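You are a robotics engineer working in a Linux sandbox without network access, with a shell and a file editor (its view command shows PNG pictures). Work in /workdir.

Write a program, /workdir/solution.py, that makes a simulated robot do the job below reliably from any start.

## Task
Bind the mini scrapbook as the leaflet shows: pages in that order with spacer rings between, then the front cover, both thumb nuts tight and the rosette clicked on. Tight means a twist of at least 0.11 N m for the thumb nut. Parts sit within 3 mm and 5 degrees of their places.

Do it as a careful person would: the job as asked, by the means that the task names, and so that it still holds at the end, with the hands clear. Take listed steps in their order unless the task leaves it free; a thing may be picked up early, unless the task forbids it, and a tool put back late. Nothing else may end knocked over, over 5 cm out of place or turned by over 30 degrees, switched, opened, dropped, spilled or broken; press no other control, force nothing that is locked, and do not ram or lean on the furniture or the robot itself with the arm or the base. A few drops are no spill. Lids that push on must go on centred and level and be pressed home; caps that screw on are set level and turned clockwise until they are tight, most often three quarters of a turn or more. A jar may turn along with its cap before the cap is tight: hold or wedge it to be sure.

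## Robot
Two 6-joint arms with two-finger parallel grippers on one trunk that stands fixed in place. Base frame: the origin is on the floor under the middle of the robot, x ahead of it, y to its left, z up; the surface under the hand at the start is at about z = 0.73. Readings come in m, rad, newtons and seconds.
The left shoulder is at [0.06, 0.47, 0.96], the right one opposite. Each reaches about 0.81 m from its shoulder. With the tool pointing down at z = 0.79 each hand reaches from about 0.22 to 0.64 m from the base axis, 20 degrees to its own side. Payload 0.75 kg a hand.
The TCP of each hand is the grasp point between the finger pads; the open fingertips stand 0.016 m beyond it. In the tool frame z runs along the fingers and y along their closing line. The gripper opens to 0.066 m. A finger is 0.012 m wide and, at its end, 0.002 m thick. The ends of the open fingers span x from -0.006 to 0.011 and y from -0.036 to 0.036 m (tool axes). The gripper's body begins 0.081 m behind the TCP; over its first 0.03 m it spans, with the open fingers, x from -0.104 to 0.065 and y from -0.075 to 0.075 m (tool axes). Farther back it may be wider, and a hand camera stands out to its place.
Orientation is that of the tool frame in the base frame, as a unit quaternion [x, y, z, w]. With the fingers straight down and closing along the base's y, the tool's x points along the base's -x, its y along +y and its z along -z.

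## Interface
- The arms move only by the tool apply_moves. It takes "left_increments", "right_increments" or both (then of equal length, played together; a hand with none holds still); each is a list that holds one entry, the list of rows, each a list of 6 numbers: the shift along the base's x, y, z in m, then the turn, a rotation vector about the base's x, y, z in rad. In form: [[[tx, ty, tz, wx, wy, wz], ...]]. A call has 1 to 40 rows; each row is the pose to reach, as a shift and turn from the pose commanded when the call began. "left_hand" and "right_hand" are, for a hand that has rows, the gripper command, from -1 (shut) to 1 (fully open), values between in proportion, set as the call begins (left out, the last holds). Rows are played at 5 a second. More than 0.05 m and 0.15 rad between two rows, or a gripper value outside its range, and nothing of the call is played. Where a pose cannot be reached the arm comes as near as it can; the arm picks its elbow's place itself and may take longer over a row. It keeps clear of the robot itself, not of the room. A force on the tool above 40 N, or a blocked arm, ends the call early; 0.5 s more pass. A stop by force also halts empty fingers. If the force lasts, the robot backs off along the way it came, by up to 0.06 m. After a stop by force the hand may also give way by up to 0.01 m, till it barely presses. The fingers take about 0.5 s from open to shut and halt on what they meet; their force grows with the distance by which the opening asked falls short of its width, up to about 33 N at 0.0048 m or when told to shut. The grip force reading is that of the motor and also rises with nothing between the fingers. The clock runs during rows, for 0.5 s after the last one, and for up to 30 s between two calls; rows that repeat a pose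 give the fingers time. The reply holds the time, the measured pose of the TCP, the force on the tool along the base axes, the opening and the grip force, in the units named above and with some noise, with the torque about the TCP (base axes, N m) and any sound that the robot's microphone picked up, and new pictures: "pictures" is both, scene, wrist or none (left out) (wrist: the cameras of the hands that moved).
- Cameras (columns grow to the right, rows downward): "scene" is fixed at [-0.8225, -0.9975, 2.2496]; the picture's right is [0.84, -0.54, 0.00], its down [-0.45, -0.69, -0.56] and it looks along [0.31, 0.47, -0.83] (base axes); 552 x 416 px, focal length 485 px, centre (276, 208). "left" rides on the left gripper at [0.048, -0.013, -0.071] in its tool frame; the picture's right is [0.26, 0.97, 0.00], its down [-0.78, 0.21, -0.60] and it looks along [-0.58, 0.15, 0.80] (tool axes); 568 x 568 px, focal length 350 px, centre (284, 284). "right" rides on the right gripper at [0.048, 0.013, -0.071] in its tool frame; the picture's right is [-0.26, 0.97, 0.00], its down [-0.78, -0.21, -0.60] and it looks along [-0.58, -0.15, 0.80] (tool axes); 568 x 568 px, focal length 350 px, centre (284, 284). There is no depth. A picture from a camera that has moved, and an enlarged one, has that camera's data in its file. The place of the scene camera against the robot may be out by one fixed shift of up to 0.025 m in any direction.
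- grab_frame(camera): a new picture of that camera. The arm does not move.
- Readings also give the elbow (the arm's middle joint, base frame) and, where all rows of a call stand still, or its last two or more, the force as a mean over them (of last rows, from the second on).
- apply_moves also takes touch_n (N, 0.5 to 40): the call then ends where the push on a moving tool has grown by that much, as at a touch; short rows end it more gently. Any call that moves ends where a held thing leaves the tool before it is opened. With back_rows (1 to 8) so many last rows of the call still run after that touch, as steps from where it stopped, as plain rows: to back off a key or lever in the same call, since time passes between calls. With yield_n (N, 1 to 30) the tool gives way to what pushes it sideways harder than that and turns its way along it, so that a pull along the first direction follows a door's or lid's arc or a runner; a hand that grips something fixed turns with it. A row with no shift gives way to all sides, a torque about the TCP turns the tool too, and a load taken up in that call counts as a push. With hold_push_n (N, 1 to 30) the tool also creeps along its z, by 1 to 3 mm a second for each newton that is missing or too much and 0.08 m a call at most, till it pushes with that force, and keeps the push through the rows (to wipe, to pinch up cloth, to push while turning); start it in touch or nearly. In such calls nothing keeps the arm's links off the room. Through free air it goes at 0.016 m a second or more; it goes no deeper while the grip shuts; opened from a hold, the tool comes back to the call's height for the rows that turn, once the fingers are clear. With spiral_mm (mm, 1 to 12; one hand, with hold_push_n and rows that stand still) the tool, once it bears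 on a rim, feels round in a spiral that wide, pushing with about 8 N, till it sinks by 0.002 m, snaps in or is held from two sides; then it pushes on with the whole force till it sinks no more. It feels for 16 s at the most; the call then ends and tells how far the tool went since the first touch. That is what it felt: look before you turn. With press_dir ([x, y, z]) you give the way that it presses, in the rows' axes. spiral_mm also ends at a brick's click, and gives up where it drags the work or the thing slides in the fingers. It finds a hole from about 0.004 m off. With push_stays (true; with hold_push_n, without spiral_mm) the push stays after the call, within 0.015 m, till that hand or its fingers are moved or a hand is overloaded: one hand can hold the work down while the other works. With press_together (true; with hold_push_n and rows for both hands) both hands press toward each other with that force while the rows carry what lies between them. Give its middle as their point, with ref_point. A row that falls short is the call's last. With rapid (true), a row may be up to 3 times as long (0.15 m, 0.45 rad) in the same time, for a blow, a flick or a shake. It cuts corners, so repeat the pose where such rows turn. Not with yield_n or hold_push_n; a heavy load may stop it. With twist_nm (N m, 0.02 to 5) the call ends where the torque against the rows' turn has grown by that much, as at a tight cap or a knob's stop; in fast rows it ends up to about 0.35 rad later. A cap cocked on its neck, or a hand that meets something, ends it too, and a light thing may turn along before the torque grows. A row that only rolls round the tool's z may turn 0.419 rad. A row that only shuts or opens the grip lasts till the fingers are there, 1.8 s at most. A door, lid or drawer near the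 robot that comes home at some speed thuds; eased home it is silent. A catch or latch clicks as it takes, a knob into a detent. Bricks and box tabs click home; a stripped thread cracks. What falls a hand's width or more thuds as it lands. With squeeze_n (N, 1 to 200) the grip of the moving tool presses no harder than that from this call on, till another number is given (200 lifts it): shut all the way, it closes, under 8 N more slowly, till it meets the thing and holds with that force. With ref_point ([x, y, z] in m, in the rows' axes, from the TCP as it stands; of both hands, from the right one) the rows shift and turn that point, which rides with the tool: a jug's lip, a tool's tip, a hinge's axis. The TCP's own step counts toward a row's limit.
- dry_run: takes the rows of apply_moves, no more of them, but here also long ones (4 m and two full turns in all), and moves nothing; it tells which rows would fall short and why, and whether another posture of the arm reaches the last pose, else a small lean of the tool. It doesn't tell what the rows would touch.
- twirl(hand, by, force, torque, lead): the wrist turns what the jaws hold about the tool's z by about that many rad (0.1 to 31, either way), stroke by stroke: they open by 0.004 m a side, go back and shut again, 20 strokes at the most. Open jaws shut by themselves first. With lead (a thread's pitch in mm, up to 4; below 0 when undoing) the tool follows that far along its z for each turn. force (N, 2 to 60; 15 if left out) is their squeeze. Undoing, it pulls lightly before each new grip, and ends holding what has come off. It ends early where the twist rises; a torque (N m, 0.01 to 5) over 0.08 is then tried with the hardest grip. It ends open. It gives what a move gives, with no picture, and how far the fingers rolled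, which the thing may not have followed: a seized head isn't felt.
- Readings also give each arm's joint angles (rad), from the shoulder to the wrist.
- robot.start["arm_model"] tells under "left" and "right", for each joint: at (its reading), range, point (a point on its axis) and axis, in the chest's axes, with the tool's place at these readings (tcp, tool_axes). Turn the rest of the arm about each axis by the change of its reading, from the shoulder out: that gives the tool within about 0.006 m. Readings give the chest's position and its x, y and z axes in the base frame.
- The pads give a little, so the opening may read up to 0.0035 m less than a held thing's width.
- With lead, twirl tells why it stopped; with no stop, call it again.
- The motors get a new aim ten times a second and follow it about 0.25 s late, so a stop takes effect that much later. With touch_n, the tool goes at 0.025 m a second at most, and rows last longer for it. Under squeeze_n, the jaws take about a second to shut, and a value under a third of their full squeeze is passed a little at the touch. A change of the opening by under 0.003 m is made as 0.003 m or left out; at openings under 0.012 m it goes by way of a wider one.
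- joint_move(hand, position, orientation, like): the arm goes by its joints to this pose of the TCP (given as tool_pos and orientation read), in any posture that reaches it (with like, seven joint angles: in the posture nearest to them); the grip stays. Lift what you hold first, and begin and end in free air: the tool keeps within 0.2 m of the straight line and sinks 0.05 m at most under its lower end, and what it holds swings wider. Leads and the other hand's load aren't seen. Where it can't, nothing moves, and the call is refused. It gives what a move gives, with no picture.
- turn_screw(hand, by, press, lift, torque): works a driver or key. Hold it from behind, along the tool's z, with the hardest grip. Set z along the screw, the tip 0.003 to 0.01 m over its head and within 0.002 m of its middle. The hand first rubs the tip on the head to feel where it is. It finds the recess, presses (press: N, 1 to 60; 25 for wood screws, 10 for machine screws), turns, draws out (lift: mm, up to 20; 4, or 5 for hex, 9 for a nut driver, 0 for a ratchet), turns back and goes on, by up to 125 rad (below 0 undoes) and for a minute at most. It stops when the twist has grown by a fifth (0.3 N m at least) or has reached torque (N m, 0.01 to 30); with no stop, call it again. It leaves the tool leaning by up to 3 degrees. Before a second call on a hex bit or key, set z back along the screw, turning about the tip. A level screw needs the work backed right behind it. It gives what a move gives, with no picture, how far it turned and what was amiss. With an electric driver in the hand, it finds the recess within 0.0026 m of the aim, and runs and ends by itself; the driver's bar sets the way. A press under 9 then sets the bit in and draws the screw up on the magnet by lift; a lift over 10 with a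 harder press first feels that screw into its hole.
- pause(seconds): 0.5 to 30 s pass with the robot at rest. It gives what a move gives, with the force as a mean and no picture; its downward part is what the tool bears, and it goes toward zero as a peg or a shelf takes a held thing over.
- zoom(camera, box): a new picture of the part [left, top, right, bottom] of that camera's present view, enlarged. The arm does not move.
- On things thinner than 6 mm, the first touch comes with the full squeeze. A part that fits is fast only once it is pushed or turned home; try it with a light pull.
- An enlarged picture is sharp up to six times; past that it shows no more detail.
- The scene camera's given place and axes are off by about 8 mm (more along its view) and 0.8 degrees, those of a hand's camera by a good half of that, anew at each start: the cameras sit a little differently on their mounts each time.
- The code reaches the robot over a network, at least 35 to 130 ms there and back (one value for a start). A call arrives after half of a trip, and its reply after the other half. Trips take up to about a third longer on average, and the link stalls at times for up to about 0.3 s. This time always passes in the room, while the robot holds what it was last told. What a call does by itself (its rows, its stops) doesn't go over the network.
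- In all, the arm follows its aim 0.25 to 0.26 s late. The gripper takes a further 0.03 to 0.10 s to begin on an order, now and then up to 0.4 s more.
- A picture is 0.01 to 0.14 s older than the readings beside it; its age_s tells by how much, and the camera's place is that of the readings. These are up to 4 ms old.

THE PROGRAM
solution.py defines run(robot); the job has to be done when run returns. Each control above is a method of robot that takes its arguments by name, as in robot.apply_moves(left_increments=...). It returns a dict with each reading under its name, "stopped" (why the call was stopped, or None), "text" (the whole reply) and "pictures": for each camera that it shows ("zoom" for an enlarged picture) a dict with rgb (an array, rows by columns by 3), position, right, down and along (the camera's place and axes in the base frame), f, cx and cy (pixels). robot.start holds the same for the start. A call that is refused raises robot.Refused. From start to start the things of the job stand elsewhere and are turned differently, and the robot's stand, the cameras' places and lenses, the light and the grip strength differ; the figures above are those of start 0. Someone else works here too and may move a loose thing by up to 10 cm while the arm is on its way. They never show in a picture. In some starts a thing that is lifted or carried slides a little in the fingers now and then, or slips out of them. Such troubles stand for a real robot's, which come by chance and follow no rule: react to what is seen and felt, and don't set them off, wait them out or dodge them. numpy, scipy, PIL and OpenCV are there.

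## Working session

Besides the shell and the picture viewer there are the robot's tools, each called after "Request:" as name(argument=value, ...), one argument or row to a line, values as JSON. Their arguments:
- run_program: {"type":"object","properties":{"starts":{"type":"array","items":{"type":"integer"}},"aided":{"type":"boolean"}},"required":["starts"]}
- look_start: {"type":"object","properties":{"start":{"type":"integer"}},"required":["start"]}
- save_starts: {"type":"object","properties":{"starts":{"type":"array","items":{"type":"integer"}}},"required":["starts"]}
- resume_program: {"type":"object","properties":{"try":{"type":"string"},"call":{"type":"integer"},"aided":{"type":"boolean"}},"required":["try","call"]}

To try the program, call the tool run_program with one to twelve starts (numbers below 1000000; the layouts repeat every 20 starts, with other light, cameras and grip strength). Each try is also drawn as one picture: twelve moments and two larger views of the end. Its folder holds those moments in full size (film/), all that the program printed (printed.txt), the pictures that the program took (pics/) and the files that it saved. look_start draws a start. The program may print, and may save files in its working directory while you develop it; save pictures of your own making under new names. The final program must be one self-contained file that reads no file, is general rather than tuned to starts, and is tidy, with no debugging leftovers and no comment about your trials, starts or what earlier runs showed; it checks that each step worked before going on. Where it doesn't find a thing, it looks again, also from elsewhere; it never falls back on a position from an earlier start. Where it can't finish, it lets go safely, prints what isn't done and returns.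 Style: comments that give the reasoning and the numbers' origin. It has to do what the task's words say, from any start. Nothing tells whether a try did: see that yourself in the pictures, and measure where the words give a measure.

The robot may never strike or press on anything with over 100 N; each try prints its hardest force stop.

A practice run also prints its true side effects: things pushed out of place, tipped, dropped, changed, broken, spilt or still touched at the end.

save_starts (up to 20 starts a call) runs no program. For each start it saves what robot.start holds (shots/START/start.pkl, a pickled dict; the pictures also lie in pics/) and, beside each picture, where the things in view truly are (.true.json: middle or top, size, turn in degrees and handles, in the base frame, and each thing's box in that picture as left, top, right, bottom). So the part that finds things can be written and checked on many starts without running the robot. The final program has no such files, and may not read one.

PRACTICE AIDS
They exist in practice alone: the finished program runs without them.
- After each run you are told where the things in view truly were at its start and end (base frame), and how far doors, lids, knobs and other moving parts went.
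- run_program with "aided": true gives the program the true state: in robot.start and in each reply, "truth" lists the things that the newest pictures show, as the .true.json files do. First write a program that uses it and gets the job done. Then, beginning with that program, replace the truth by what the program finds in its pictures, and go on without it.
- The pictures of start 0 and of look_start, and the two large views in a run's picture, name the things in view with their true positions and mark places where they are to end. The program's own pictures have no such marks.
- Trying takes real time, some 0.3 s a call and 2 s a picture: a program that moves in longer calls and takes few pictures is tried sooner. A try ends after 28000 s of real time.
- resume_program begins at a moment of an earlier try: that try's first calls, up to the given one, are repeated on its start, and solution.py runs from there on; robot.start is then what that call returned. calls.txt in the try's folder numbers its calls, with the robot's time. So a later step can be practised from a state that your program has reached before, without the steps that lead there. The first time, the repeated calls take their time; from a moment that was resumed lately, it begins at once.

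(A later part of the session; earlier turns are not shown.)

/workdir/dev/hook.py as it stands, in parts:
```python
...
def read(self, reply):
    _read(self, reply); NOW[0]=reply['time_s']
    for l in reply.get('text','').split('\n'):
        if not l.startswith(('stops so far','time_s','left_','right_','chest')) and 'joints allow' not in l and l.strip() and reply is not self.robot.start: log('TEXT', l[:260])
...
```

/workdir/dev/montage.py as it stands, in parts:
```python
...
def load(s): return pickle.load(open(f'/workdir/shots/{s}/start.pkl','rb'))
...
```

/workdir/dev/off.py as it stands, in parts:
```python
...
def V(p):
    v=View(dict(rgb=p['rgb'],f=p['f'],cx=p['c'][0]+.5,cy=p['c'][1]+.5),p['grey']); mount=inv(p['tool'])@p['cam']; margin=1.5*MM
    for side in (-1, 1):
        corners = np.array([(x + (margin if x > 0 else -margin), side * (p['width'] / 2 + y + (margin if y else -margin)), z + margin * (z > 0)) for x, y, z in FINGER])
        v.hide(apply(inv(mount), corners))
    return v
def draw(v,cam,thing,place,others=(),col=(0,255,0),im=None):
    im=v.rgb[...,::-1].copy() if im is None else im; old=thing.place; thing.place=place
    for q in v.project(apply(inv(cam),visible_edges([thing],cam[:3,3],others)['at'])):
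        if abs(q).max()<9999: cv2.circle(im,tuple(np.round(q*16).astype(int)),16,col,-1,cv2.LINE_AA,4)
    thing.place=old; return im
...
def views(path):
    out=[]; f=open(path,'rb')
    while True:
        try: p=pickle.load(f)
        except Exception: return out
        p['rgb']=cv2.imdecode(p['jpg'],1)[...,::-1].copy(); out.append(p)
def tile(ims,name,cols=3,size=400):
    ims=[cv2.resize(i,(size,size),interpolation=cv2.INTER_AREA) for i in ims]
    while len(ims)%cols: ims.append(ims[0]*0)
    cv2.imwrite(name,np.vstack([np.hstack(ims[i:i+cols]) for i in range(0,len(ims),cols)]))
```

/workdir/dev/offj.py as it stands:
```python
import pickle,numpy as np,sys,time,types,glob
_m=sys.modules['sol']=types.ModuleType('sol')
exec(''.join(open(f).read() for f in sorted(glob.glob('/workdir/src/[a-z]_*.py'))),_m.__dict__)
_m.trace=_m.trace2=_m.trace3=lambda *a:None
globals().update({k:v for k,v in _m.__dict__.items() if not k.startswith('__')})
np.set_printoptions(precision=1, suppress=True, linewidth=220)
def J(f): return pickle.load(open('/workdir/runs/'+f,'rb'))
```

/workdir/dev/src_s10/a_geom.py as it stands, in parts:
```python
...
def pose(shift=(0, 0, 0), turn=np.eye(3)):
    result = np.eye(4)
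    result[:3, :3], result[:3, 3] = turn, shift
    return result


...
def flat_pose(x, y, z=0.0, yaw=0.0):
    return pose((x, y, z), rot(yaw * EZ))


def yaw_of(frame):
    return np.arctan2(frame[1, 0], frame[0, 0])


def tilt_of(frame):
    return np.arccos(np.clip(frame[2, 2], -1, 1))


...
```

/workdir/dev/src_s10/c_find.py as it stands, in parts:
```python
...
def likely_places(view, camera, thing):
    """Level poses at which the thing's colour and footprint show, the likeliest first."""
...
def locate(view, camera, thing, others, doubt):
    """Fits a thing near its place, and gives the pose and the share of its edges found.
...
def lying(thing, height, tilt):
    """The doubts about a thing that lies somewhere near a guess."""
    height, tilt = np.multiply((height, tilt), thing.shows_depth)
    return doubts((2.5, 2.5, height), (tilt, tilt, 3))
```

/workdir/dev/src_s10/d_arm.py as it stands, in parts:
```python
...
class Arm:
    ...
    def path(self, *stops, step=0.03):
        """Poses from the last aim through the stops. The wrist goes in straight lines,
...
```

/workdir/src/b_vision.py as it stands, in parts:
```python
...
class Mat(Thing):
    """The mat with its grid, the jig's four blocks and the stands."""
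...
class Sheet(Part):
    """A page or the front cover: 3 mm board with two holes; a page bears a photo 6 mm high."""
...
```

Request:
run_program(
  starts=[220,221,226,235,238],
  aided=true,
)

```text
start 220: the program ran to its end; ended at 932 s after 828 calls; force stops 0; side effects: none; picture: runs/040_start220/film.png
truly, at the start (base frame, m): photo page middle [0.433, -0.22, 0.759], turned -90.0 degrees; spacer ring middle [0.333, 0.3, 0.757], turned -90.0 degrees; photo page middle [0.533, 0.17, 0.759], turned -90.0 degrees; spacer ring middle [0.383, 0.3, 0.757], turned -90.0 degrees; spacer ring middle [0.383, -0.34, 0.757], turned -90.0 degrees; photo page middle [0.333, -0.22, 0.759], turned -90.0 degrees; spacer ring middle [0.433, -0.34, 0.757], turned -90.0 degrees; photo page middle [0.333, 0.17, 0.759], turned -90.0 degrees; spacer ring middle [0.483, -0.34, 0.757], turned -90.0 degrees; photo page middle [0.533, -0.22, 0.759], turned -90.0 degrees; spacer ring middle [0.533, 0.3, 0.757], turned -90.0 degrees; spacer ring middle [0.533, -0.34, 0.757], turned -90.0 degrees; front cover middle [0.433, 0.17, 0.758], turned -90.0 degrees; thumb nut middle [0.358, 0.045, 0.753], turned 90.0 degrees; thumb nut middle [0.34, -0.013, 0.753], turned 114.0 degrees; snap rosette middle [0.358, -0.082, 0.757], turned 90.0 degrees
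truly, at the end (base frame, m): photo page middle [0.437, -0.22, 0.759], turned -90.0 degrees; spacer ring middle [0.333, -0.34, 0.757], turned -90.0 degrees; photo page middle [0.484, 0.166, 0.756], turned -87.0 degrees; spacer ring middle [0.383, -0.34, 0.757], turned -90.0 degrees; photo page middle [0.335, -0.22, 0.759], turned -90.0 degrees; spacer ring middle [0.433, -0.34, 0.757], turned -90.0 degrees; photo page middle [0.334, 0.17, 0.759], turned -90.0 degrees; spacer ring middle [0.483, -0.34, 0.757], turned -90.0 degrees; photo page middle [0.536, -0.221, 0.759], turned -90.0 degrees; spacer ring middle [0.533, -0.34, 0.757], turned -90.0 degrees; front cover middle [0.431, 0.182, 0.758], turned -110.0 degrees; binding board middle [0.433, -0.02, 0.744], turned -90.0 degrees; back cover middle [0.478, -0.025, 0.778], turned -90.0 degrees; pink baby t-shirt middle [0.66, -0.566, 0.752], its own corners (two of the hem, then the upper outer ends) [[0.707, -0.593, 0.732], [0.647, -0.623, 0.732], [0.612, -0.595, 0.731], [0.738, -0.499, 0.731]], the middle of its top edge [0.631, -0.573, 0.76], 28% lying open
['F', 0, 'F', 'F', 'F', 1, 'F', 'F', 'F']

start 221: the program ran to its end; ended at 769 s after 671 calls; force stops 0; side effects: none; picture: runs/040_start221/film.png
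truly, at the start (base frame, m): photo page middle [0.383, -0.27, 0.759], turned -90.0 degrees; spacer ring middle [0.283, 0.25, 0.757], turned -90.0 degrees; photo page middle [0.483, 0.12, 0.759], turned -90.0 degrees; spacer ring middle [0.333, 0.25, 0.757], turned -90.0 degrees; photo page middle [0.283, -0.27, 0.759], turned -90.0 degrees; spacer ring middle [0.383, 0.25, 0.757], turned -90.0 degrees; spacer ring middle [0.383, -0.39, 0.757], turned -90.0 degrees; photo page middle [0.283, 0.12, 0.759], turned -90.0 degrees; spacer ring middle [0.433, 0.25, 0.757], turned -90.0 degrees; spacer ring middle [0.433, -0.39, 0.757], turned -90.0 degrees; photo page middle [0.483, -0.27, 0.759], turned -90.0 degrees; spacer ring middle [0.483, -0.39, 0.757], turned -90.0 degrees; front cover middle [0.383, 0.12, 0.758], turned -90.0 degrees; back cover middle [0.428, -0.075, 0.778], turned -90.0 degrees; binding board middle [0.383, -0.07, 0.744], turned -90.0 degrees; mini scrapbook leaflet middle [0.672, -0.135, 0.863], turned -84.0 degrees
truly, at the end (base frame, m): photo page middle [0.384, -0.27, 0.759], turned -90.0 degrees; spacer ring middle [0.283, -0.39, 0.757], turned -90.0 degrees; photo page middle [0.483, 0.121, 0.759], turned -90.0 degrees; spacer ring middle [0.333, -0.39, 0.757], turned -90.0 degrees; photo page middle [0.29, -0.269, 0.759], turned -94.0 degrees; spacer ring middle [0.383, -0.39, 0.757], turned -90.0 degrees; photo page middle [0.284, 0.119, 0.759], turned -90.0 degrees; spacer ring middle [0.433, -0.39, 0.757], turned -90.0 degrees; photo page middle [0.483, -0.271, 0.759], turned -90.0 degrees; spacer ring middle [0.483, 0.25, 0.757], turned -90.0 degrees; spacer ring middle [0.483, -0.39, 0.757], turned -90.0 degrees; front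 cover middle [0.387, 0.118, 0.758], turned -90.0 degrees; binding board middle [0.383, -0.07, 0.744], turned -90.0 degrees; back cover middle [0.428, -0.075, 0.778], turned -90.0 degrees; pink baby t-shirt middle [0.61, -0.616, 0.752], its own corners (two of the hem, then the upper outer ends) [[0.657, -0.643, 0.732], [0.597, -0.673, 0.732], [0.562, -0.645, 0.731], [0.688, -0.549, 0.731]], the middle of its top edge [0.581, -0.623, 0.76], 28% lying open; mini scrapbook leaflet middle [0.672, -0.135, 0.863], turned -84.0 degrees
[1, 1, 1, 1, 1, 1, 1, 0, 0]

start 226: the program ran to its end; ended at 808 s after 726 calls; force stops 0; side effects: none; picture: runs/040_start226/film.png
truly, at the start (base frame, m): photo page middle [0.483, -0.27, 0.759], turned -90.0 degrees; spacer ring middle [0.383, 0.25, 0.757], turned -90.0 degrees; spacer ring middle [0.383, -0.39, 0.757], turned -90.0 degrees; photo page middle [0.583, 0.12, 0.759], turned -90.0 degrees; spacer ring middle [0.433, 0.25, 0.757], turned -90.0 degrees; spacer ring middle [0.433, -0.39, 0.757], turned -90.0 degrees; photo page middle [0.383, -0.27, 0.759], turned -90.0 degrees; spacer ring middle [0.483, -0.39, 0.757], turned -90.0 degrees; photo page middle [0.383, 0.12, 0.759], turned -90.0 degrees; spacer ring middle [0.533, 0.25, 0.757], turned -90.0 degrees; spacer ring middle [0.533, -0.39, 0.757], turned -90.0 degrees; photo page middle [0.583, -0.27, 0.759], turned -90.0 degrees; spacer ring middle [0.583, 0.25, 0.757], turned -90.0 degrees; spacer ring middle [0.583, -0.39, 0.757], turned -90.0 degrees; front cover middle [0.483, 0.12, 0.758], turned -90.0 degrees; thumb nut middle [0.391, 0.008, 0.753], turned 1.0 degrees
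truly, at the end (base frame, m): photo page middle [0.484, -0.271, 0.759], turned -90.0 degrees; spacer ring middle [0.383, -0.39, 0.757], turned -90.0 degrees; photo page middle [0.584, 0.121, 0.759], turned -90.0 degrees; spacer ring middle [0.433, -0.39, 0.757], turned -90.0 degrees; photo page middle [0.384, -0.27, 0.759], turned -90.0 degrees; spacer ring middle [0.483, -0.39, 0.757], turned -90.0 degrees; photo page middle [0.384, 0.12, 0.759], turned -90.0 degrees; spacer ring middle [0.533, -0.39, 0.757], turned -90.0 degrees; photo page middle [0.585, -0.271, 0.759], turned -90.0 degrees; spacer ring middle [0.583, -0.39, 0.757], turned -90.0 degrees; front cover middle [0.483, 0.12, 0.758], turned -90.0 degrees; binding board middle [0.483, -0.07, 0.744], turned -90.0 degrees; back cover middle [0.528, -0.075, 0.778], turned -90.0 degrees
['F', 'F', 'F', 'F', 'F', 'F', 'F', 'F', 'F']

start 235: the program ran to its end; ended at 776 s after 671 calls; force stops 0; side effects: none; picture: runs/040_start235/film.png
truly, at the start (base frame, m): photo page middle [0.483, -0.219, 0.759], turned -90.0 degrees; spacer ring middle [0.383, 0.3, 0.757], turned -90.0 degrees; spacer ring middle [0.383, -0.34, 0.757], turned -90.0 degrees; photo page middle [0.583, 0.171, 0.759], turned -90.0 degrees; spacer ring middle [0.433, 0.3, 0.757], turned -90.0 degrees; spacer ring middle [0.433, -0.34, 0.757], turned -90.0 degrees; photo page middle [0.383, -0.219, 0.759], turned -90.0 degrees; spacer ring middle [0.483, 0.3, 0.757], turned -90.0 degrees; spacer ring middle [0.483, -0.34, 0.757], turned -90.0 degrees; photo page middle [0.383, 0.171, 0.759], turned -90.0 degrees; spacer ring middle [0.533, -0.34, 0.757], turned -90.0 degrees; photo page middle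 [0.583, -0.219, 0.759], turned -90.0 degrees; spacer ring middle [0.583, -0.34, 0.757], turned -90.0 degrees; front cover middle [0.483, 0.17, 0.758], turned -90.0 degrees; thumb nut middle [0.408, 0.045, 0.753], turned 90.0 degrees; thumb nut middle [0.408, -0.015, 0.753], turned 90.0 degrees
truly, at the end (base frame, m): photo page middle [0.483, -0.221, 0.759], turned -90.0 degrees; spacer ring middle [0.383, -0.34, 0.757], turned -90.0 degrees; photo page middle [0.583, 0.171, 0.759], turned -90.0 degrees; spacer ring middle [0.433, -0.34, 0.757], turned -90.0 degrees; photo page middle [0.383, -0.219, 0.759], turned -90.0 degrees; spacer ring middle [0.483, -0.34, 0.757], turned -90.0 degrees; photo page middle [0.385, 0.17, 0.759], turned -90.0 degrees; spacer ring middle [0.533, -0.34, 0.757], turned -90.0 degrees; photo page middle [0.584, -0.221, 0.759], turned -90.0 degrees; spacer ring middle [0.583, -0.34, 0.757], turned -90.0 degrees; front cover middle [0.482, 0.172, 0.758], turned -90.0 degrees; thumb nut middle [0.408, 0.045, 0.753], turned 90.0 degrees; thumb nut middle [0.408, -0.015, 0.753], turned 90.0 degrees; snap rosette middle [0.392, -0.086, 0.757], turned -152.0 degrees; binding board middle [0.483, -0.02, 0.744], turned -90.0 degrees; back cover middle [0.528, -0.025, 0.778], turned -90.0 degrees
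[1, 'F', 'F', 'F', 'F', 'F', 1, 'F', 'F']

start 238: the program ran to its end; ended at 1026 s after 910 calls; force stops 2, the hardest at 43 N; side effects: none; picture: runs/040_start238/film.png
truly, at the start (base frame, m): photo page middle [0.433, -0.17, 0.759], turned -90.0 degrees; spacer ring middle [0.333, 0.35, 0.757], turned -90.0 degrees; spacer ring middle [0.333, -0.29, 0.757], turned -90.0 degrees; photo page middle [0.533, 0.22, 0.759], turned -90.0 degrees; spacer ring middle [0.383, 0.35, 0.757], turned -90.0 degrees; spacer ring middle [0.383, -0.29, 0.757], turned -90.0 degrees; photo page middle [0.333, -0.17, 0.759], turned -90.0 degrees; spacer ring middle [0.433, -0.29, 0.757], turned -90.0 degrees; photo page middle [0.333, 0.22, 0.759], turned -90.0 degrees; spacer ring middle [0.483, 0.35, 0.757], turned -90.0 degrees; spacer ring middle [0.483, -0.29, 0.757], turned -90.0 degrees; photo page middle [0.533, -0.17, 0.759], turned -90.0 degrees; spacer ring middle [0.533, 0.35, 0.757], turned -90.0 degrees; spacer ring middle [0.533, -0.29, 0.757], turned -90.0 degrees; front cover middle [0.433, 0.22, 0.758], turned -90.0 degrees; thumb nut middle [0.358, 0.095, 0.753], turned 90.0 degrees
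truly, at the end (base frame, m): photo page middle [0.435, -0.176, 0.759], turned -90.0 degrees; spacer ring middle [0.333, -0.29, 0.757], turned -90.0 degrees; photo page middle [0.534, 0.222, 0.759], turned -90.0 degrees; spacer ring middle [0.383, 0.35, 0.757], turned -90.0 degrees; photo page middle [0.335, -0.172, 0.759], turned -90.0 degrees; spacer ring middle [0.433, 0.35, 0.757], turned -90.0 degrees; spacer ring middle [0.433, -0.29, 0.757], turned -90.0 degrees; photo page middle [0.339, 0.216, 0.759], turned -72.0 degrees; spacer ring middle [0.483, 0.35, 0.757], turned -90.0 degrees; spacer ring middle [0.483, -0.29, 0.757], turned -90.0 degrees; photo page middle [0.535, -0.173, 0.759], turned -90.0 degrees; spacer ring middle [0.533, 0.35, 0.757], turned -90.0 degrees; spacer ring middle [0.533, -0.29, 0.757], turned -90.0 degrees; front cover middle [0.385, 0.225, 0.755], turned -85.0 degrees; pink baby t-shirt middle [0.66, -0.516, 0.752], its own corners (two of the hem, then the upper outer ends) [[0.707, -0.543, 0.732], [0.647, -0.573, 0.732], [0.612, -0.545, 0.731], [0.738, -0.449, 0.731]], the middle of its top edge [0.631, -0.523, 0.76], 28% lying open; binding board middle [0.433, 0.03, 0.744], turned -90.0 degrees
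['F', 1, 'F', 1, 'F', 1, 'F', 'F', 'F']
```

```bash
cd /workdir; grep -h -A6 FAILED runs/040_*/log.txt | grep -E "Unfinished|Error" | grep -v raise | sort | uniq -c; grep -E "plan |HELD|DROP|RECOV|FAILED|take|see " runs/040_start226/log.txt | grep -v "> " | cut -c1-130 | head -30
```

```text
     26 sol.Unfinished: never held well
      2 sol.Unfinished: the front cover could not be picked up
      1 sol.Unfinished: the yellow page could not be picked up
  52.7   plan right lean 6 slide -30 at [ 100. -200.    7.] yaw 0 tilt 0
  59.1    r see purple page 1.00 [-0.1  0.2 -0.4] 0.2
  66.1    r see purple page 0.94 [0.1 0.1 0.2] 0.2
  67.5 < take True
  76.7   plan right lean 6 slide -30 at [ 100. -200.    7.] yaw 0 tilt 0
  78.1    r see purple page 1.00 [ 0.8 -0.2 -0.3] 0.1
  85.0    r see purple page 0.94 [ 0.   0.  -0.2] 0.2
  86.5 < take True
  95.6   plan right lean 6 slide -30 at [ 100. -200.    7.] yaw 0 tilt 0
  97.1    r see purple page 1.00 [ 0.6 -1.4 -0.5] 0.1
 105.6    r see purple page 0.97 [ 0.1 -0.1  0. ] 0.3
 107.0 < take True
 116.2   plan right lean 6 slide -30 at [ 100. -200.    7.] yaw 0 tilt 0
 117.7    r see purple page 1.00 [ 1.3 -1.1 -0.4] 0.1
 124.3    r see purple page 0.99 [ 0.  -0.2 -0. ] 0.0
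 125.8 < take True
 134.8 FAILED Traceback (most recent call last):
    A,_=take_well(job,S); o=job.origin
  File "solution.py", line 1938, in take_well
 134.8   plan left lean 6 slide -15 at [  0. 190.   7.] yaw 0 tilt 0
 142.2    l see front cover 0.89 [ 0.3 -0.5 -0.4] 0.2
 149.1    l see front cover 0.91 [ 0.7 -0.   0.2] 0.2
 150.6 < take True
 159.7   plan left lean 6 slide -15 at [  0. 190.   7.] yaw 0 tilt 0
 161.3    l see front cover 0.89 [ 0.4 -0.2 -0.5] 0.2
 168.0    l see front cover 0.91 [-0.2 -0.1 -0.1] 0.2
 169.5 < take True
 178.4   plan left lean 6 slide -15 at [  0. 190.   7.] yaw 0 tilt 0
 180.0    l see front cover 0.90 [ 0.9  1.  -0.6] 0.1
 186.3    l see front cover 0.89 [-0.2 -0.7  0.2] 0.3
```

```bash
cd /workdir && cat > dev/drops.py <<'E'
import sys,re
for f in sys.argv[1:]:
    L=open(f).read().split('\n'); out=None
    for i,l in enumerate(L):
        if 'DROP' in l:
            out=[l[:70]]
        elif out is not None:
            if ' plan ' in l and '>' not in l: out.append('P'+re.sub(r'\s+',' ',l.split('plan')[1]).replace('lean ','').replace('slide ','s').replace('at ','').replace('yaw ','y').replace('tilt ','t'))
            elif '< take' in l: out.append('take '+l.split()[-1][0])
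            elif '> search' in l: out.append('search')
            elif '> put_down' in l: out.append('PUT')
            elif 'stopped' in l: out.append('STOP('+l.split(':')[1][:22]+')')
            elif 'RECOVERED' in l or 'FAILED' in l:
                print(f[5:17],' | '.join(out[:16]),'=>',l[7:35]); out=None
E
python3 dev/drops.py runs/040_start220/log.txt runs/040_start238/log.txt | cut -c1-700
```

```text
040_start220  152.7 DROP front cover [21.3 19.8 76.7] -5 | P left 17 s0 [ 0.2 189.7 6.8] y0 t0 | search | P left 17 s0 [ 19.3 211.8 6.3] y-6 t0 | take T => RECOVERED relays 0 in 18 s
040_start220  278.4 DROP yellow page [-41.6   4.3  79.1] 10 | P left 17 s0 [100.1 189.5 7.1] y-0 t0 | search | P left 17 s0 [ 57. 195. 8.5] y10 t3 | take F | P left 6 s-45 [ 57. 194.9 8.7] y10 t3 | P left 6 s-45 [ 56.7 187.9 8.9] y10 t7 | take F | P left 6 s-30 [ 56.8 188.1 8.8] y10 t7 | search | P left 6 s-15 [ 53.9 185.6 -2.2] y4 t9 | search | P left 6 s-15 [ 54.1 185.4 -2.6] y4 t9 | take F | P left 6 s-30 [ 53.7 185.2 -0.8] y5 t9 | take F => FAILED tattr(x,'side','')) f
040_start220  482.6 DROP blue page [ 25.9 -11.8  73.4] -5 | P left 17 s0 [-100.1 189.9 6.8] y-0 t0 | search | P left 6 s-30 [-79.7 180.5 6.2] y-6 t11 | take T | PUT | P left 17 s0 [-100. 190. 7.] y0 t0 | take T => RECOVERED relays 1 in 39 s
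040_start238  154.3 DROP front cover [44.9 22.7 63.7] 10 | P left 9 s0 [ 0.1 189.8 6.6] y0 t0 | search | P left 9 s0 [ 43.6 213.2 -0.2] y6 t4 | search | P left 9 s0 [44.7 -6.7 -1. ] y0 t1 | search | P left 9 s0 [ 44.2 213.2 -0.7] y6 t4 | search | P left 9 s0 [ 38.4 213.7 4.5] y6 t4 | take T | PUT | P left 9 s0 [ 0. 190. 7.] y0 t0 | take T => RECOVERED relays 1 in 157 s
040_start238  426.9 DROP yellow page [-38.1   7.5  53.9] 6 | P left 9 s0 [100.3 189.8 6.8] y-0 t0 | search | P left 9 s0 [ 63.2 200.2 7.8] y5 t2 | take F | P left 6 s-60 [ 63.1 200.5 8.2] y5 t2 | P left 9 s0 [ 61.7 195. 5.5] y4 t12 | search | P left 9 s0 [ 62.2 199.6 4.2] y2 t9 | take T | PUT | P left 9 s0 [100. 190. 7.] y0 t0 | take T => RECOVERED relays 1 in 72 s
040_start238  613.6 DROP blue page [ 29.2 -10.9  79.8] 7 | P left 9 s0 [-99.8 190.3 7.1] y0 t0 | search | P left 6 s-30 [-71.4 184.5 5.2] y8 t9 | take T | PUT | P left 9 s0 [-100. 190. 7.] y0 t0 | take T => RECOVERED relays 1 in 40 s
040_start238  780.2 DROP front cover [-46.8   6.5  56.7] 7 | P left 9 s0 [ 6.5 186.8 6.7] y10 t0 | search | P left 9 s0 [-37.5 194.2 3.1] y8 t2 | search | P left 9 s0 [-37.1 194.1 3.2] y8 t2 | search | P left 9 s0 [-37.4 194.2 3.5] y8 t2 | search | P left 9 s0 [-37. 194.1 3.1] y8 t2 | search | P left 9 s0 [-37.3 194.4 3.6] y8 t2 | take F | P left 9 s0 [-39.3 195.4 8.3] y7 t3 | search | P left 9 s0 [-46.8 195.1 3.2] y5 t7 => FAILED tattr(x,'side','')) f
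```

```bash
cd /workdir && awk '$1>278 && $1<385' runs/040_start220/log.txt | grep -vE " desc | > |sink" | cut -c1-170 | head -60; echo; awk '$1>154 && $1<290' runs/040_start238/log.txt | grep -E "TRUTH|see|plan l|TEXT" | cut -c1-150 | head -50
```

```text
 278.4   width 66.0 -> 66.0 force 0.1
 278.4 DROP yellow page [-41.6   4.3  79.1] 10
 278.4 TRUTH page(490,176,761|-80|3)
 278.4   plan left lean 17 slide 0 at [100.1 189.5   7.1] yaw -0 tilt 0
 280.4 PIC 48
 280.4    l see yellow page 0.01 [ 0.6  0.4 -0.4] 3.0
 284.4 PIC 49
 284.4 PIC 50
 284.4    l see yellow page 0.97 [-1.6 -1.3  8.5] 2.7
 284.4   plan left lean 17 slide 0 at [ 57.  195.    8.5] yaw 10 tilt 3
 288.0 PIC 51
 288.0    l see yellow page 1.00 [ 0.  -0.1  0.2] 2.9
 304.6   width 0.0 -> 42.0 force 17.8
 306.6   width 66.0 -> 65.6 force 0.1
 307.9 < take False
 307.9   plan left lean 6 slide -45 at [ 57.  194.9   8.7] yaw 10 tilt 3
 310.1 TRUTH page(489,168,761|-80|8) cover(426,170,758|-90|0)
 310.1 PIC 52
 310.1    l see yellow page 0.98 [-1.5 -6.8  0.2] 7.5
 310.1   plan left lean 6 slide -45 at [ 56.7 187.9   8.9] yaw 10 tilt 7
 311.9 PIC 53
 311.9    l see yellow page 0.98 [ 0.1  0.1 -0.2] 7.3
 327.5   width 0.0 -> 50.0 force 18.1
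 328.9 TEXT left hand out of reach, approached as far as the arm can: row 1 (row 1: the arm can't take that pose from this posture; short by 0.0 m and 0.052 rad)
 329.6   width 66.0 -> 65.6 force 0.1
 331.0 < take False
 331.0   plan left lean 6 slide -30 at [ 56.8 188.1   8.8] yaw 10 tilt 7
 332.6 TRUTH page(484,166,756|-86|7) cover(431,182,758|-112|0)
 332.6 PIC 54
 332.6    l see yellow page 0.51 [-5.2 -1.5 -1.2] 6.3
 336.1 PIC 55
 336.1 PIC 56
 336.1    l see yellow page 0.74 [-1.1 -4.  -2.2] 8.8
 336.1   plan left lean 6 slide -15 at [ 53.9 185.6  -2.2] yaw 4 tilt 9
 339.9 PIC 57
 339.9    l see yellow page 0.73 [-0.8 -0.5  4.3] 7.5
 343.7 PIC 58
 343.7 PIC 59
 343.7    l see yellow page 0.74 [-0.9 -4.2 -2.6] 8.8
 343.7   plan left lean 6 slide -15 at [ 54.1 185.4  -2.6] yaw 4 tilt 9
 347.5 PIC 60
 347.5    l see yellow page 0.73 [-0.1 -0.1  1.8] 8.7
 353.6 < take False
 353.6   plan left lean 6 slide -30 at [ 53.7 185.2  -0.8] yaw 5 tilt 9
 355.4 TRUTH page(484,166,756|-87|7) cover(432,181,758|-112|0)
 355.4 PIC 61
 355.4    l see yellow page 0.76 [ 0.1 -0.  -0. ] 9.0
 362.6 < take False
 362.6   plan left lean 6 slide -60 at [ 53.9 185.2  -0.8] yaw 5 tilt 9
 364.8 TRUTH cover(429,182,758|-111|0)
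 364.8 PIC 62
 364.8    l see yellow page 0.86 [-0.8 -3.6  1.1] 7.3
 372.7 < take False
 372.7   plan left lean 17 slide 0 at [ 53.3 181.5  -0. ] yaw 4 tilt 7
 375.2 PIC 63
 375.2    l see yellow page 0.78 [-0.6  3.5  3.5] 7.7
 382.1 < take False
 382.1 FAILED tattr(x,'side','')) for x in a]); r=f(self,*a,**k)
 382.1   plan right lean 6 slide -15 at [-100. -200.    7.] yaw 0 tilt 0

 154.3 TRUTH cover(471,245,759|-84|6)
 154.3   plan left lean 9 slide 0 at [  0.1 189.8   6.6] yaw 0 tilt 0
 156.3    l see front cover 0.03 [-0.1  1.7 -0. ] 0.3
 160.2    l see front cover 0.59 [ 2.8 -1.4  6.8] 6.1
 160.2    l see front cover 0.58 [ 0.2 -1.   0.8] 6.1
 160.2    l see front cover 0.13 [-1.2  1.1  0.5] 2.3
 160.2    l see front cover 0.20 [ 1.3 -2.4  0.2] 6.4
 160.2    l see front cover 0.40 [2.3 3.9 0.5] 6.3
 160.2    l see front cover 0.38 [2.9 3.5 0.4] 6.2
 160.2    l see front cover 0.58 [ 2.5 -3.7  0.1] 6.7
 160.2    l see front cover 0.56 [ 2.1 -5.5 -1.3] 7.7
 160.2    l see front cover 0.40 [ 0.6 -1.5  3.5] 8.4
 160.2    l see front cover 0.39 [ 0.6 -5.2  1.9] 5.9
 166.0    l see front cover 0.55 [ 0.8 -0.9  1.8] 0.9
 166.0    l see front cover 0.62 [-1.1  2.6 -1.1] 1.9
 166.0    l see front cover 0.51 [ 5.9 -1.8  6.8] 6.0
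 166.0    l see front cover 0.51 [ 1.8 -2.2  0.9] 6.0
 166.0    l see front cover 0.34 [ 1.6 -0.3  0.7] 0.9
 166.0    l see front cover 0.42 [-0.5 -1.5 -1.6] 1.1
 166.0    l see front cover 0.26 [ 0.8  2.3 -0.5] 3.6
 166.0    l see front cover 0.35 [3.2 3.9 1. ] 2.3
 166.0    l see front cover 0.20 [2.6 0.6 2.1] 4.8
 166.0    l see front cover 0.18 [ 5.1 -1.4 -3.5] 4.5
 172.0    l see front cover 0.62 [ 2.3 -0.8  4.9] 4.6
 172.0    l see front cover 0.62 [ 1.6 -2.   0.3] 5.0
 172.0    l see front cover 0.21 [2.9 0.9 0.7] 1.8
 172.0    l see front cover 0.23 [ 3.7 -0.8  0.5] 1.1
 172.0    l see front cover 0.49 [ 2.4 -1.6 -4.5] 10.6
 172.0    l see front cover 0.35 [ 3.7  0.5 -1.1] 9.3
 172.0    l see front cover 0.15 [-0.1 -2.5 -0.1] 1.6
 172.0    l see front cover 0.12 [-0.4 -3.1 -0.6] 1.0
 172.0    l see front cover 0.70 [-0.2  0.9 -0.8] 1.6
 172.0    l see front cover 0.65 [0.7 0.4 0.4] 1.1
 178.0    l see front cover 0.72 [-0.9 -0.3 -0.8] 4.3
 178.0    l see front cover 0.73 [ 2.8 -3.  -6.2] 4.2
 178.0   plan left lean 9 slide 0 at [ 43.6 213.2  -0.2] yaw 6 tilt 4
 182.4    l see front cover 0.61 [-5.3  1.1  5.3] 4.2
 186.1    l see front cover 0.57 [ 3.3 -1.1  6.8] 5.9
 186.1    l see front cover 0.56 [ 1.8 -0.5  0.9] 5.9
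 186.1    l see front cover 0.26 [-1.5  2.1  0.1] 1.0
 186.1    l see front cover 0.28 [-0.8 -0.6 -0.6] 1.6
 186.1    l see front cover 0.38 [-1.1 -0.8 -2.3] 7.7
 186.1    l see front cover 0.36 [-2.3  3.9 -3.6] 12.1
 186.1    l see front cover 0.41 [ 1.1 -4.   0.3] 4.7
 186.1    l see front cover 0.52 [ 1.3 -5.5 -1.4] 7.0
 186.1    l see front cover 0.44 [1.7 0.5 5.3] 8.7
 186.1    l see front cover 0.35 [ 1.  -1.7 -1. ] 5.4
 191.7    l see front cover 0.61 [ 2.9 -1.   4.8] 4.6
 191.7    l see front cover 0.60 [ 2.3 -2.1 -0. ] 5.0
 191.7    l see front cover 0.20 [-1.   1.2 -0.3] 2.1
```

```bash
cd /workdir && awk '$1>154 && $1<200' runs/040_start238/log.txt | grep -E "PIC" | tr '\n' ' '; awk '$1>780 && $1<830' runs/040_start238/log.txt | grep -E "PIC|see|TRUTH" | cut -c1-90 | head -30; grep -B3 -A1 "stopped" runs/040_start238/log.txt | cut -c1-160 | head -20
```

```text
 156.3 PIC 31  160.2 PIC 32  160.2 PIC 33  160.2 PIC 34  160.2 PIC 35  160.2 PIC 36  160.2 PIC 37  166.0 PIC 38  166.0 PIC 39  166.0 PIC 40  166.0 PIC 41  166.0 PIC 42  166.0 PIC 43  172.0 PIC 44  172.0 PIC 45  172.0 PIC 46  172.0 PIC 47  172.0 PIC 48  172.0 PIC 49  178.0 PIC 50  178.0 PIC 51  182.4 PIC 52  186.1 PIC 53  186.1 PIC 54  186.1 PIC 55  186.1 PIC 56  186.1 PIC 57  186.1 PIC 58  191.7 PIC 59  191.7 PIC 60  191.7 PIC 61  191.7 PIC 62  191.7 PIC 63  198.3 PIC 64  780.2 TRUTH page(335,221,759|-90|0) cover(394,225,760|-83|3)
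 782.2 PIC 187
 782.2    l see front cover 0.16 [ 2.7 -3.3  0. ] 0.1
 785.6 PIC 188
 785.6 PIC 189
 785.6    l see front cover 0.61 [ 2.4 -2.4  8. ] 3.0
 785.6    l see front cover 0.62 [ 2.  -1.8  2.1] 3.0
 785.6 PIC 190
 785.6    l see front cover 0.28 [-0.9  1.5  4.3] 2.6
 785.6    l see front cover 0.29 [-0.5  0.3  0.3] 1.3
 785.6 PIC 191
 785.6    l see front cover 0.47 [ 0.9 -1.5 -5.8] 4.6
 785.6    l see front cover 0.49 [-0.5 -3.8 -3.8] 3.3
 785.6 PIC 192
 785.6    l see front cover 0.05 [-5.   2.6  0.2] 1.3
 785.6    l see front cover 0.04 [-0.5  5.9  0.6] 1.9
 785.6 PIC 193
 785.6    l see front cover 0.37 [ 5.6 -0.   9.1] 10.6
 785.6    l see front cover 0.37 [ 4.4 -1.4  3.6] 10.5
 791.0 PIC 194
 791.0 PIC 195
 791.0    l see front cover 0.55 [-0.  -0.7  0.3] 0.4
 791.0    l see front cover 0.57 [-1.   2.4 -1.3] 1.9
 791.0 PIC 196
 791.0    l see front cover 0.45 [0.9 2.3 3.2] 2.1
 791.0    l see front cover 0.59 [0.4 0.3 1.6] 2.7
 791.0 PIC 197
 791.0    l see front cover 0.34 [ 1.  -0.8  0.3] 0.7
 791.0    l see front cover 0.39 [-1.6 -1.3 -1.8] 0.2
 791.0 PIC 198
 915.8    l desc [0.2 0.5 7.1] -0.3 [-4.4  4.1 12.1] w 66.1 lead 1.7 []
 916.8    l desc [ 1.  -0.2  6.9] -0.7 [-3.6  5.2 23.9] w 66.1 lead 6.1 []
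 917.8    l desc [ 2.  -0.4  6.9] -0.7 [-6.1  7.7 33.2] w 66.1 lead 10.6 []
 919.0 TEXT stopped in row 2 (left hand): the force on the tool passed its limit at 43 N (the readings are from after the stop); the commanded pose is now the m
 919.8 < take False
--
 923.4    l desc [ 2.1  0.2 24.1] 0.1 [ 1.5 -0.2  5.1] w 65.9 lead 0.8 []
 924.4    l desc [ 1.  -0.4 16.6] 0.3 [ 2.1 -0.5  4.7] w 65.9 lead -0.8 []
 925.6    l desc [ 0.2 -1.2 10.5] -0.5 [ 0.8  1.1 20.4] w 66.1 lead 4.4 []
 927.0 TEXT stopped in row 2 (left hand): the force on the tool passed its limit at 43 N (the readings are from after the stop); the commanded pose is now the m
 927.8 < take False
```

```bash
cd /workdir && cat > dev/t28.py <<'E'
import sys; sys.path.insert(0,'dev')
from offj import *
import off
P={}
with open('runs/040_start238/views.pkl','rb') as f:
    for k in range(200):
        p=pickle.load(f)
        if k in (33,51,189,52): p['rgb']=cv2.imdecode(p['jpg'],1)[...,::-1].copy(); P[k]=p
ims=[]
for k,g in ((33,flat_pose(.039,.2145,.009,.105)),(52,flat_pose(.039,.2145,.009,.105)),(189,flat_pose(-.039,.195,.009,.12))):
    p=P[k]; v=off.V(p); S=Sheet('teal'); S.place=g
    pl,sup=locate(v,p['cam'],S,[Mat()],lying(S,2,4)); print(sup,pl[:3,3]*1e3,np.degrees(tilt_of(pl)))
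    ims.append(off.draw(v,p['cam'],S,pl,col=(0,0,255))[::-1,::-1])
off.tile(ims,'pics/a.png',3,520)
E
python3 dev/t28.py
```

```text
0.7911200807265389 [ 38.4 214.5   7. ] 6.106467010857176
0.7071167883211679 [ 38.5 213.8   6.9] 5.814293412071102
0.8837209302325582 [-39.4 195.2   8.1] 3.026477534209051
```

View /workdir/pics/a.png

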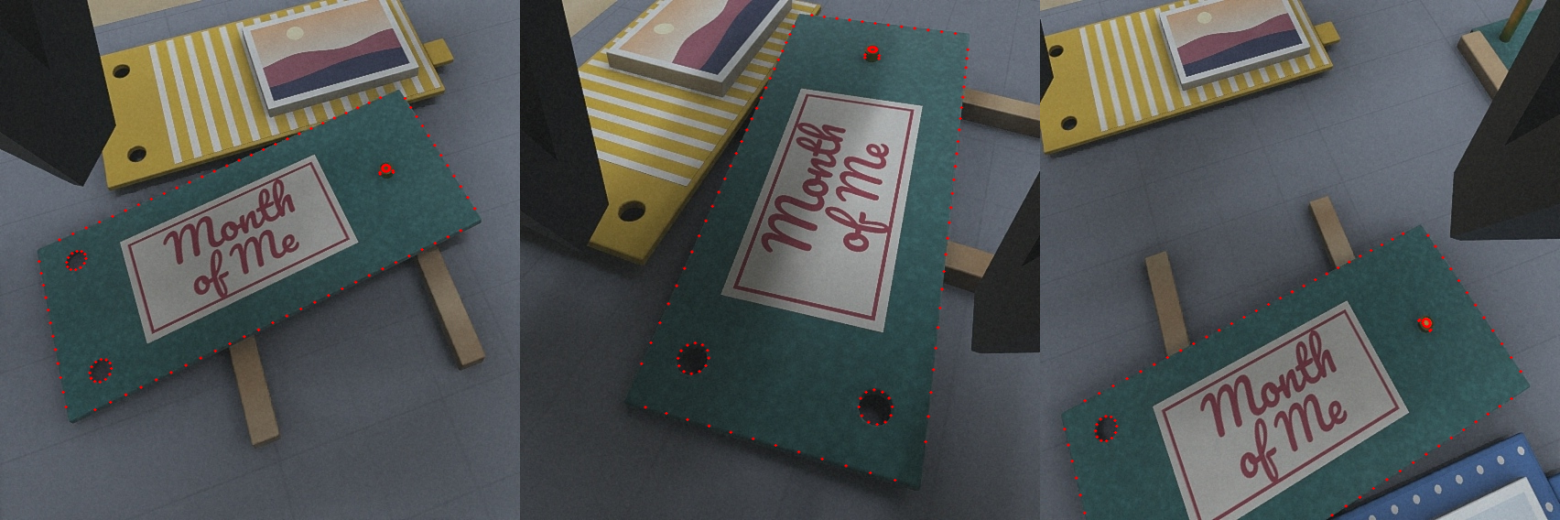

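```bash
cd /workdir && for n in "front cover" "pink page" "yellow page" "green page" "blue page" "purple page" "spacer ring" "thumb nut" "back cover"; do echo -n "$n: "; cat runs/03[567]_*/log.txt | grep "see $n" | sed "s/.*see $n //" | cut -d' ' -f1 | python3 -c "
import sys,numpy as np
a=np.array([float(x) for x in sys.stdin]); print(len(a),np.histogram(a,[0,.2,.4,.5,.6,.65,.7,.73,.76,.8,.85,.9,1.01])[0])"; done; echo "bins 0,.2,.4,.5,.6,.65,.7,.73,.76,.8,.85,.9"; for d in runs/03[67]_*; do echo -n "${d:9} "; grep "see front cover" $d/log.txt | awk '{printf "%s ", $6}'; echo; done
```

```text
front cover: 145 [ 0  2  5  2  3  1  0  4  8 25 46 49]
pink page: 102 [ 0  0  0  0  0  0  0  0  0  6 24 72]
yellow page: 94 [ 0  0  0  0  0  0  0  0  0  9 36 49]
green page: 100 [ 1  0  0  0  0  0  0  0  1  2 11 85]
blue page: 96 [ 1  0  0  0  0  0  0  0  1  5 26 63]
purple page: 94 [ 0  0  0  0  0  0  0  0  0  1  5 88]
spacer ring: 943 [  3  17  30  35  21  29  12  35  16  59 165 521]
thumb nut: 254 [ 10  17   5   4   0   2   0   0   1   7   9 199]
back cover: 1088 [132  20   9  15  13  11  19  20  27  70 241 511]
bins 0,.2,.4,.5,.6,.65,.7,.73,.76,.8,.85,.9
start100 0.95 0.92 0.87 0.87 0.87 0.85 0.87 
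start101 0.91 0.94 0.86 0.88 0.87 
start102 0.94 0.89 0.82 0.81 0.86 
start106 0.95 0.88 0.88 0.88 0.85 0.79 0.90 
start107 0.91 0.87 0.82 0.87 0.83 
start109 0.96 0.89 0.85 0.90 0.87 0.80 0.91 
start110 0.95 0.93 0.90 0.94 0.86 
start113 0.92 0.90 0.88 0.85 0.90 
start115 0.95 0.88 0.84 0.83 0.89 
start116 0.95 0.91 0.83 0.91 0.90 0.92 0.93 0.89 
start118 0.94 0.90 0.84 0.82 0.88 
start119 0.94 0.91 0.88 0.83 0.90 
start121 
start123 0.92 0.89 0.85 0.87 0.83 0.88 0.88 
start126 0.95 0.92 0.86 0.84 0.81 0.78 0.77 0.76 
start135 0.94 0.88 0.86 0.86 0.90 0.84 0.82 0.79 
start138 0.91 0.89 0.84 0.85 0.87 0.84 0.84 
start139 0.93 0.92 0.85 0.82 0.88 0.82 
```

```bash
cd /workdir; ls runs/040_start238 | head; ls runs/040_start238/pics | head -5; ls runs/040_start238/pics | wc -l; df -h /workdir | tail -1; for d in runs/035_*; do echo -n "${d:9} "; grep "see front cover" $d/log.txt | awk '{printf "%s ", $6}'; echo; done
```

```text
calls.txt
film
film.png
log.txt
pics
printed.txt
solution.py
views.pkl
000_left.json
000_left.png
000_right.json
000_right.png
000_scene.json
580
/dev/vda        252G  4.7G   77G   6% /
start1 0.95 0.93 0.89 0.84 0.80 
start16 
start26 0.97 0.94 0.91 0.91 0.85 
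start4 0.95 0.91 0.80 0.88 0.78 
start7 0.93 0.89 0.51 0.60 0.60 0.33 0.25 0.61 0.65 0.44 0.40 0.49 0.48 0.48 0.52 0.77 0.90 0.90 0.82 0.86 0.75 0.73 0.73 0.73 0.77 
```

```bash
cd /workdir && awk '/> stack front cover/{f=1} /> screw/{f=0} f' runs/035_start7/log.txt | grep -vE " desc |sink|  width" | cut -c1-130 | head -50; ls runs/035_start7/pics | tail -3; ls runs/035_start7/pics/*.png | wc -l; grep -c PIC runs/035_start7/log.txt
```

```text
  52.8 > stack front cover
  52.8 > pick front cover
  52.8 > plan front cover
  52.8   plan left lean 7 at [  0. 190.   7.] yaw 0
  56.4 PIC 20
  56.4    l see front cover 0.93 [ 0.2 -0.3 -0.7] 0.1
  62.9 TRUTH cover(383,170,759|-90|1)
  62.9 PIC 21
  62.9    l see front cover 0.89 [ 0.2 -0.5  0.9] 1.4
  64.3 > thread left
  66.2 TEXT stopped in row 4 (left hand): the held thing left the tool; the commanded pose is now the measured one
  66.9 < thread False
  66.9 > release left
  68.3 > pick front cover
  68.3 > plan front cover
  68.3   plan left lean 7 at [  0.2 189.7   6.3] yaw 0
  70.0 TRUTH cover(382,183,758|-92|0)
  70.0 PIC 22
  70.0    l see front cover 0.51 [-1.1  0.4  0.5] 1.3
  70.0 > search front cover
  73.4 PIC 23
  73.4 PIC 24
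  73.4    l see front cover 0.60 [ 1.3 -2.5  6.5] 0.2
  73.4    l see front cover 0.60 [-0.2 -1.6  0.6] 0.1
  73.4 PIC 25
  73.4    l see front cover 0.33 [2.5 0.9 2.1] 3.1
  73.4    l see front cover 0.25 [2.8 0.1 0.5] 0.4
  73.4 PIC 26
  73.4    l see front cover 0.61 [ 1.8  2.8 -1.4] 6.4
  73.4    l see front cover 0.65 [ 0.4  2.  -1.1] 5.1
  73.4 PIC 27
  73.4    l see front cover 0.44 [-2.6 -0.1 -4.4] 1.6
  73.4    l see front cover 0.40 [-4.  -0.9 -3.4] 5.2
  73.4 PIC 28
  73.4    l see front cover 0.49 [-2.6 -0.8 -1.4] 2.5
  73.4    l see front cover 0.48 [-1.5 -2.2 -1.4] 3.3
  77.9 PIC 29
  77.9 PIC 30
  77.9    l see front cover 0.48 [-1.7  1.1 -2. ] 0.9
  77.9    l see front cover 0.52 [-1.7  4.5 -2.3] 1.8
  77.9 PIC 31
  77.9    l see front cover 0.77 [-4.3 -3.9  6.4] 0.1
  77.9 > plan front cover
  77.9   plan left lean 7 at [ -0.3 202.7   6.4] yaw -2
  81.9 PIC 32
  81.9    l see front cover 0.90 [-0.1 -0.2 -0. ] 0.2
  88.4 TRUTH cover(383,183,759|-92|0)
  88.4 PIC 33
  88.4    l see front cover 0.90 [-0.   0.2  0. ] 0.4
  89.8 > thread left
0
55ls: cannot access 'runs/035_start7/pics': No such file or directory
ls: cannot access 'runs/035_start7/pics/*.png': No such file or directory
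```

```bash
cd /workdir && cat > dev/t29.py <<'E'
import sys; sys.path.insert(0,'dev')
from offj import *
import off
def raws(run,ids):
    F=sorted(f for f in glob.glob(f'runs/{run}/pics/*.png') if 'scene' not in f and '/000_' not in f)
    P={}
    with open(f'runs/{run}/views.pkl','rb') as f:
        for k in range(max(ids)+1):
            p=pickle.load(f)
            if k in ids:
                j=cv2.imdecode(p['jpg'],1).astype(float)
                c=[cv2.imread(g) for g in F[max(k-4,0):k+2]]; c=[x for x in c if x.shape==j.shape]
                b=min(c,key=lambda x:np.abs(x-j).mean()); assert np.abs(b-j).mean()<5
                p['rgb']=b[...,::-1].copy(); P[k]=p
    return P
if __name__=='__main__':
    P=raws('040_start238',(33,52,189))
    ims=[]
    for k,g in ((33,flat_pose(.039,.2145,.009,.105)),(52,flat_pose(.039,.2145,.009,.105)),(189,flat_pose(-.039,.195,.009,.12))):
        p=P[k]; out=[]
        for gain,blur in ((1,0),(2,0),(3,0),(1,1),(2,1),(2,1.5)):
            v=off.V(p); S=Sheet('teal'); S.place=g; S.filter=S.filter*gain
            if blur: v.image=cv2.GaussianBlur(v.image,(0,0),blur)
            pl,sup=locate(v,p['cam'],S,[Mat()],lying(S,2,4)); out.append('%.2f %s'%(sup,pl[:3,3]*1e3))
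        print(k,*out,'grey',p['grey'],np.median(p['rgb'].reshape(-1,3),0))
        v=off.V(p); S=Sheet('teal'); im=(v.image@S.filter*400).clip(0,255).astype(np.uint8); ims.append(np.dstack([im]*3)[::-1,::-1])
    off.tile(ims,'pics/a.png',3,420)
E
python3 dev/t29.py
```

```text
33 0.85 [ 38.5 214.5   6.9] 0.85 [ 38.5 214.5   6.9] 0.85 [ 38.5 214.5   6.9] 0.84 [ 38.5 214.5   6.9] 0.84 [ 38.5 214.5   6.9] 0.83 [ 38.4 214.5   6.9] grey [104. 111. 122.] [79. 83. 86.]
52 0.89 [ 38.6 214.    7.3] 0.74 [ 38.5 214.1   6.8] 0.53 [ 39.2 211.9  10.4] 0.89 [ 38.5 214.    7.3] 0.90 [ 38.6 214.    7.3] 0.89 [ 38.6 214.    7.3] grey [104. 111. 122.] [57. 64. 65.]
189 0.93 [-39.4 195.1   8.1] 0.93 [-39.4 195.1   8.1] 0.93 [-39.4 195.1   8.1] 0.92 [-39.4 195.2   8. ] 0.92 [-39.4 195.2   8. ] 0.86 [-39.4 195.2   8. ] grey [104. 111. 122.] [81. 86. 89.]
```

View /workdir/pics/a.png

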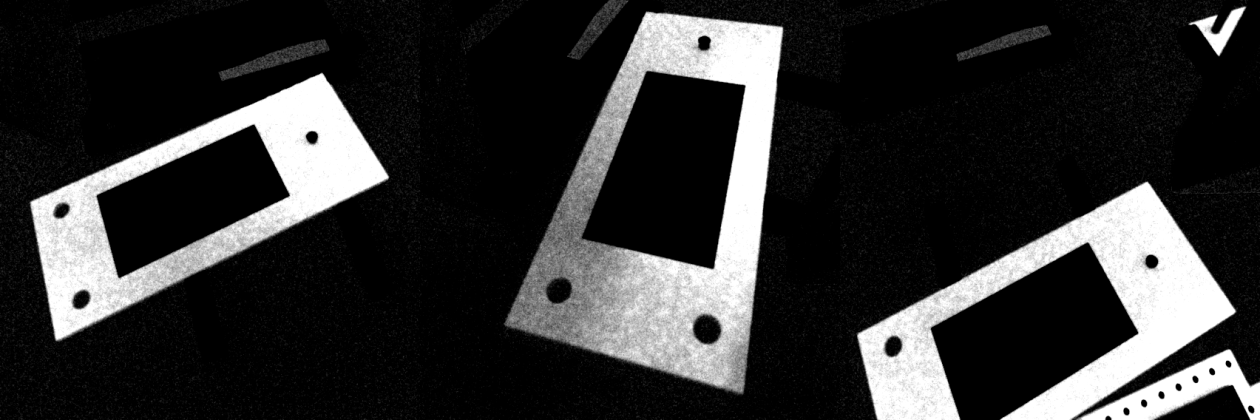

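```bash
cd /workdir && cat > dev/t30.py <<'E'
import sys; sys.path.insert(0,'dev')
from t29 import *
P=raws('040_start238',(32,33,188,189))
for a,b in ((32,33),(188,189)):
    S=Sheet('teal'); v=off.V(P[a]); G=likely_places(v,P[a]['cam'],S)
    print([(np.round(g[:2,3]*1e3).tolist(),round(np.degrees(yaw_of(g)))) for g in G[:6]])
    v=off.V(P[b]); eye=P[b]['cam'][:3,3]
    for lift in (0,.006):
        S.place=pose((eye-G[0][:3,3])*lift/eye[2])@G[0]
        pl,sup=locate(v,P[b]['cam'],S,[Mat()],lying(S,2,3)); print(S.place[:3,3]*1e3,sup,pl[:3,3]*1e3,np.degrees(yaw_of(pl)))
E
python3 dev/t30.py
```

```text
[([41.0, 213.0], -174), ([58.0, 115.0], 12), ([86.0, 176.0], 96), ([11.0, 166.0], -84), ([28.0, 322.0], -174), ([1.0, 251.0], -84)]
[ 41.4 213.4   0. ] 0.6016343207354442 [ 38.5 214.4   6.8] -174.59496818729937
[ 38.7 213.5   6. ] 0.6074672048435923 [ 38.5 214.4   6.8] -174.6031690332717
[([-37.0, 193.0], -174), ([-27.0, 98.0], 6), ([-71.0, 149.0], -84), ([4.0, 156.0], 96), ([-81.0, 230.0], -84), ([14.0, 271.0], 126)]
[-36.8 193.    0. ] 0.6063829787234043 [-39.4 195.1   8. ] -172.93856798702362
[-37.3 193.6   6. ] 0.6224489795918368 [-39.4 195.1   8.1] -172.9267528937452
```

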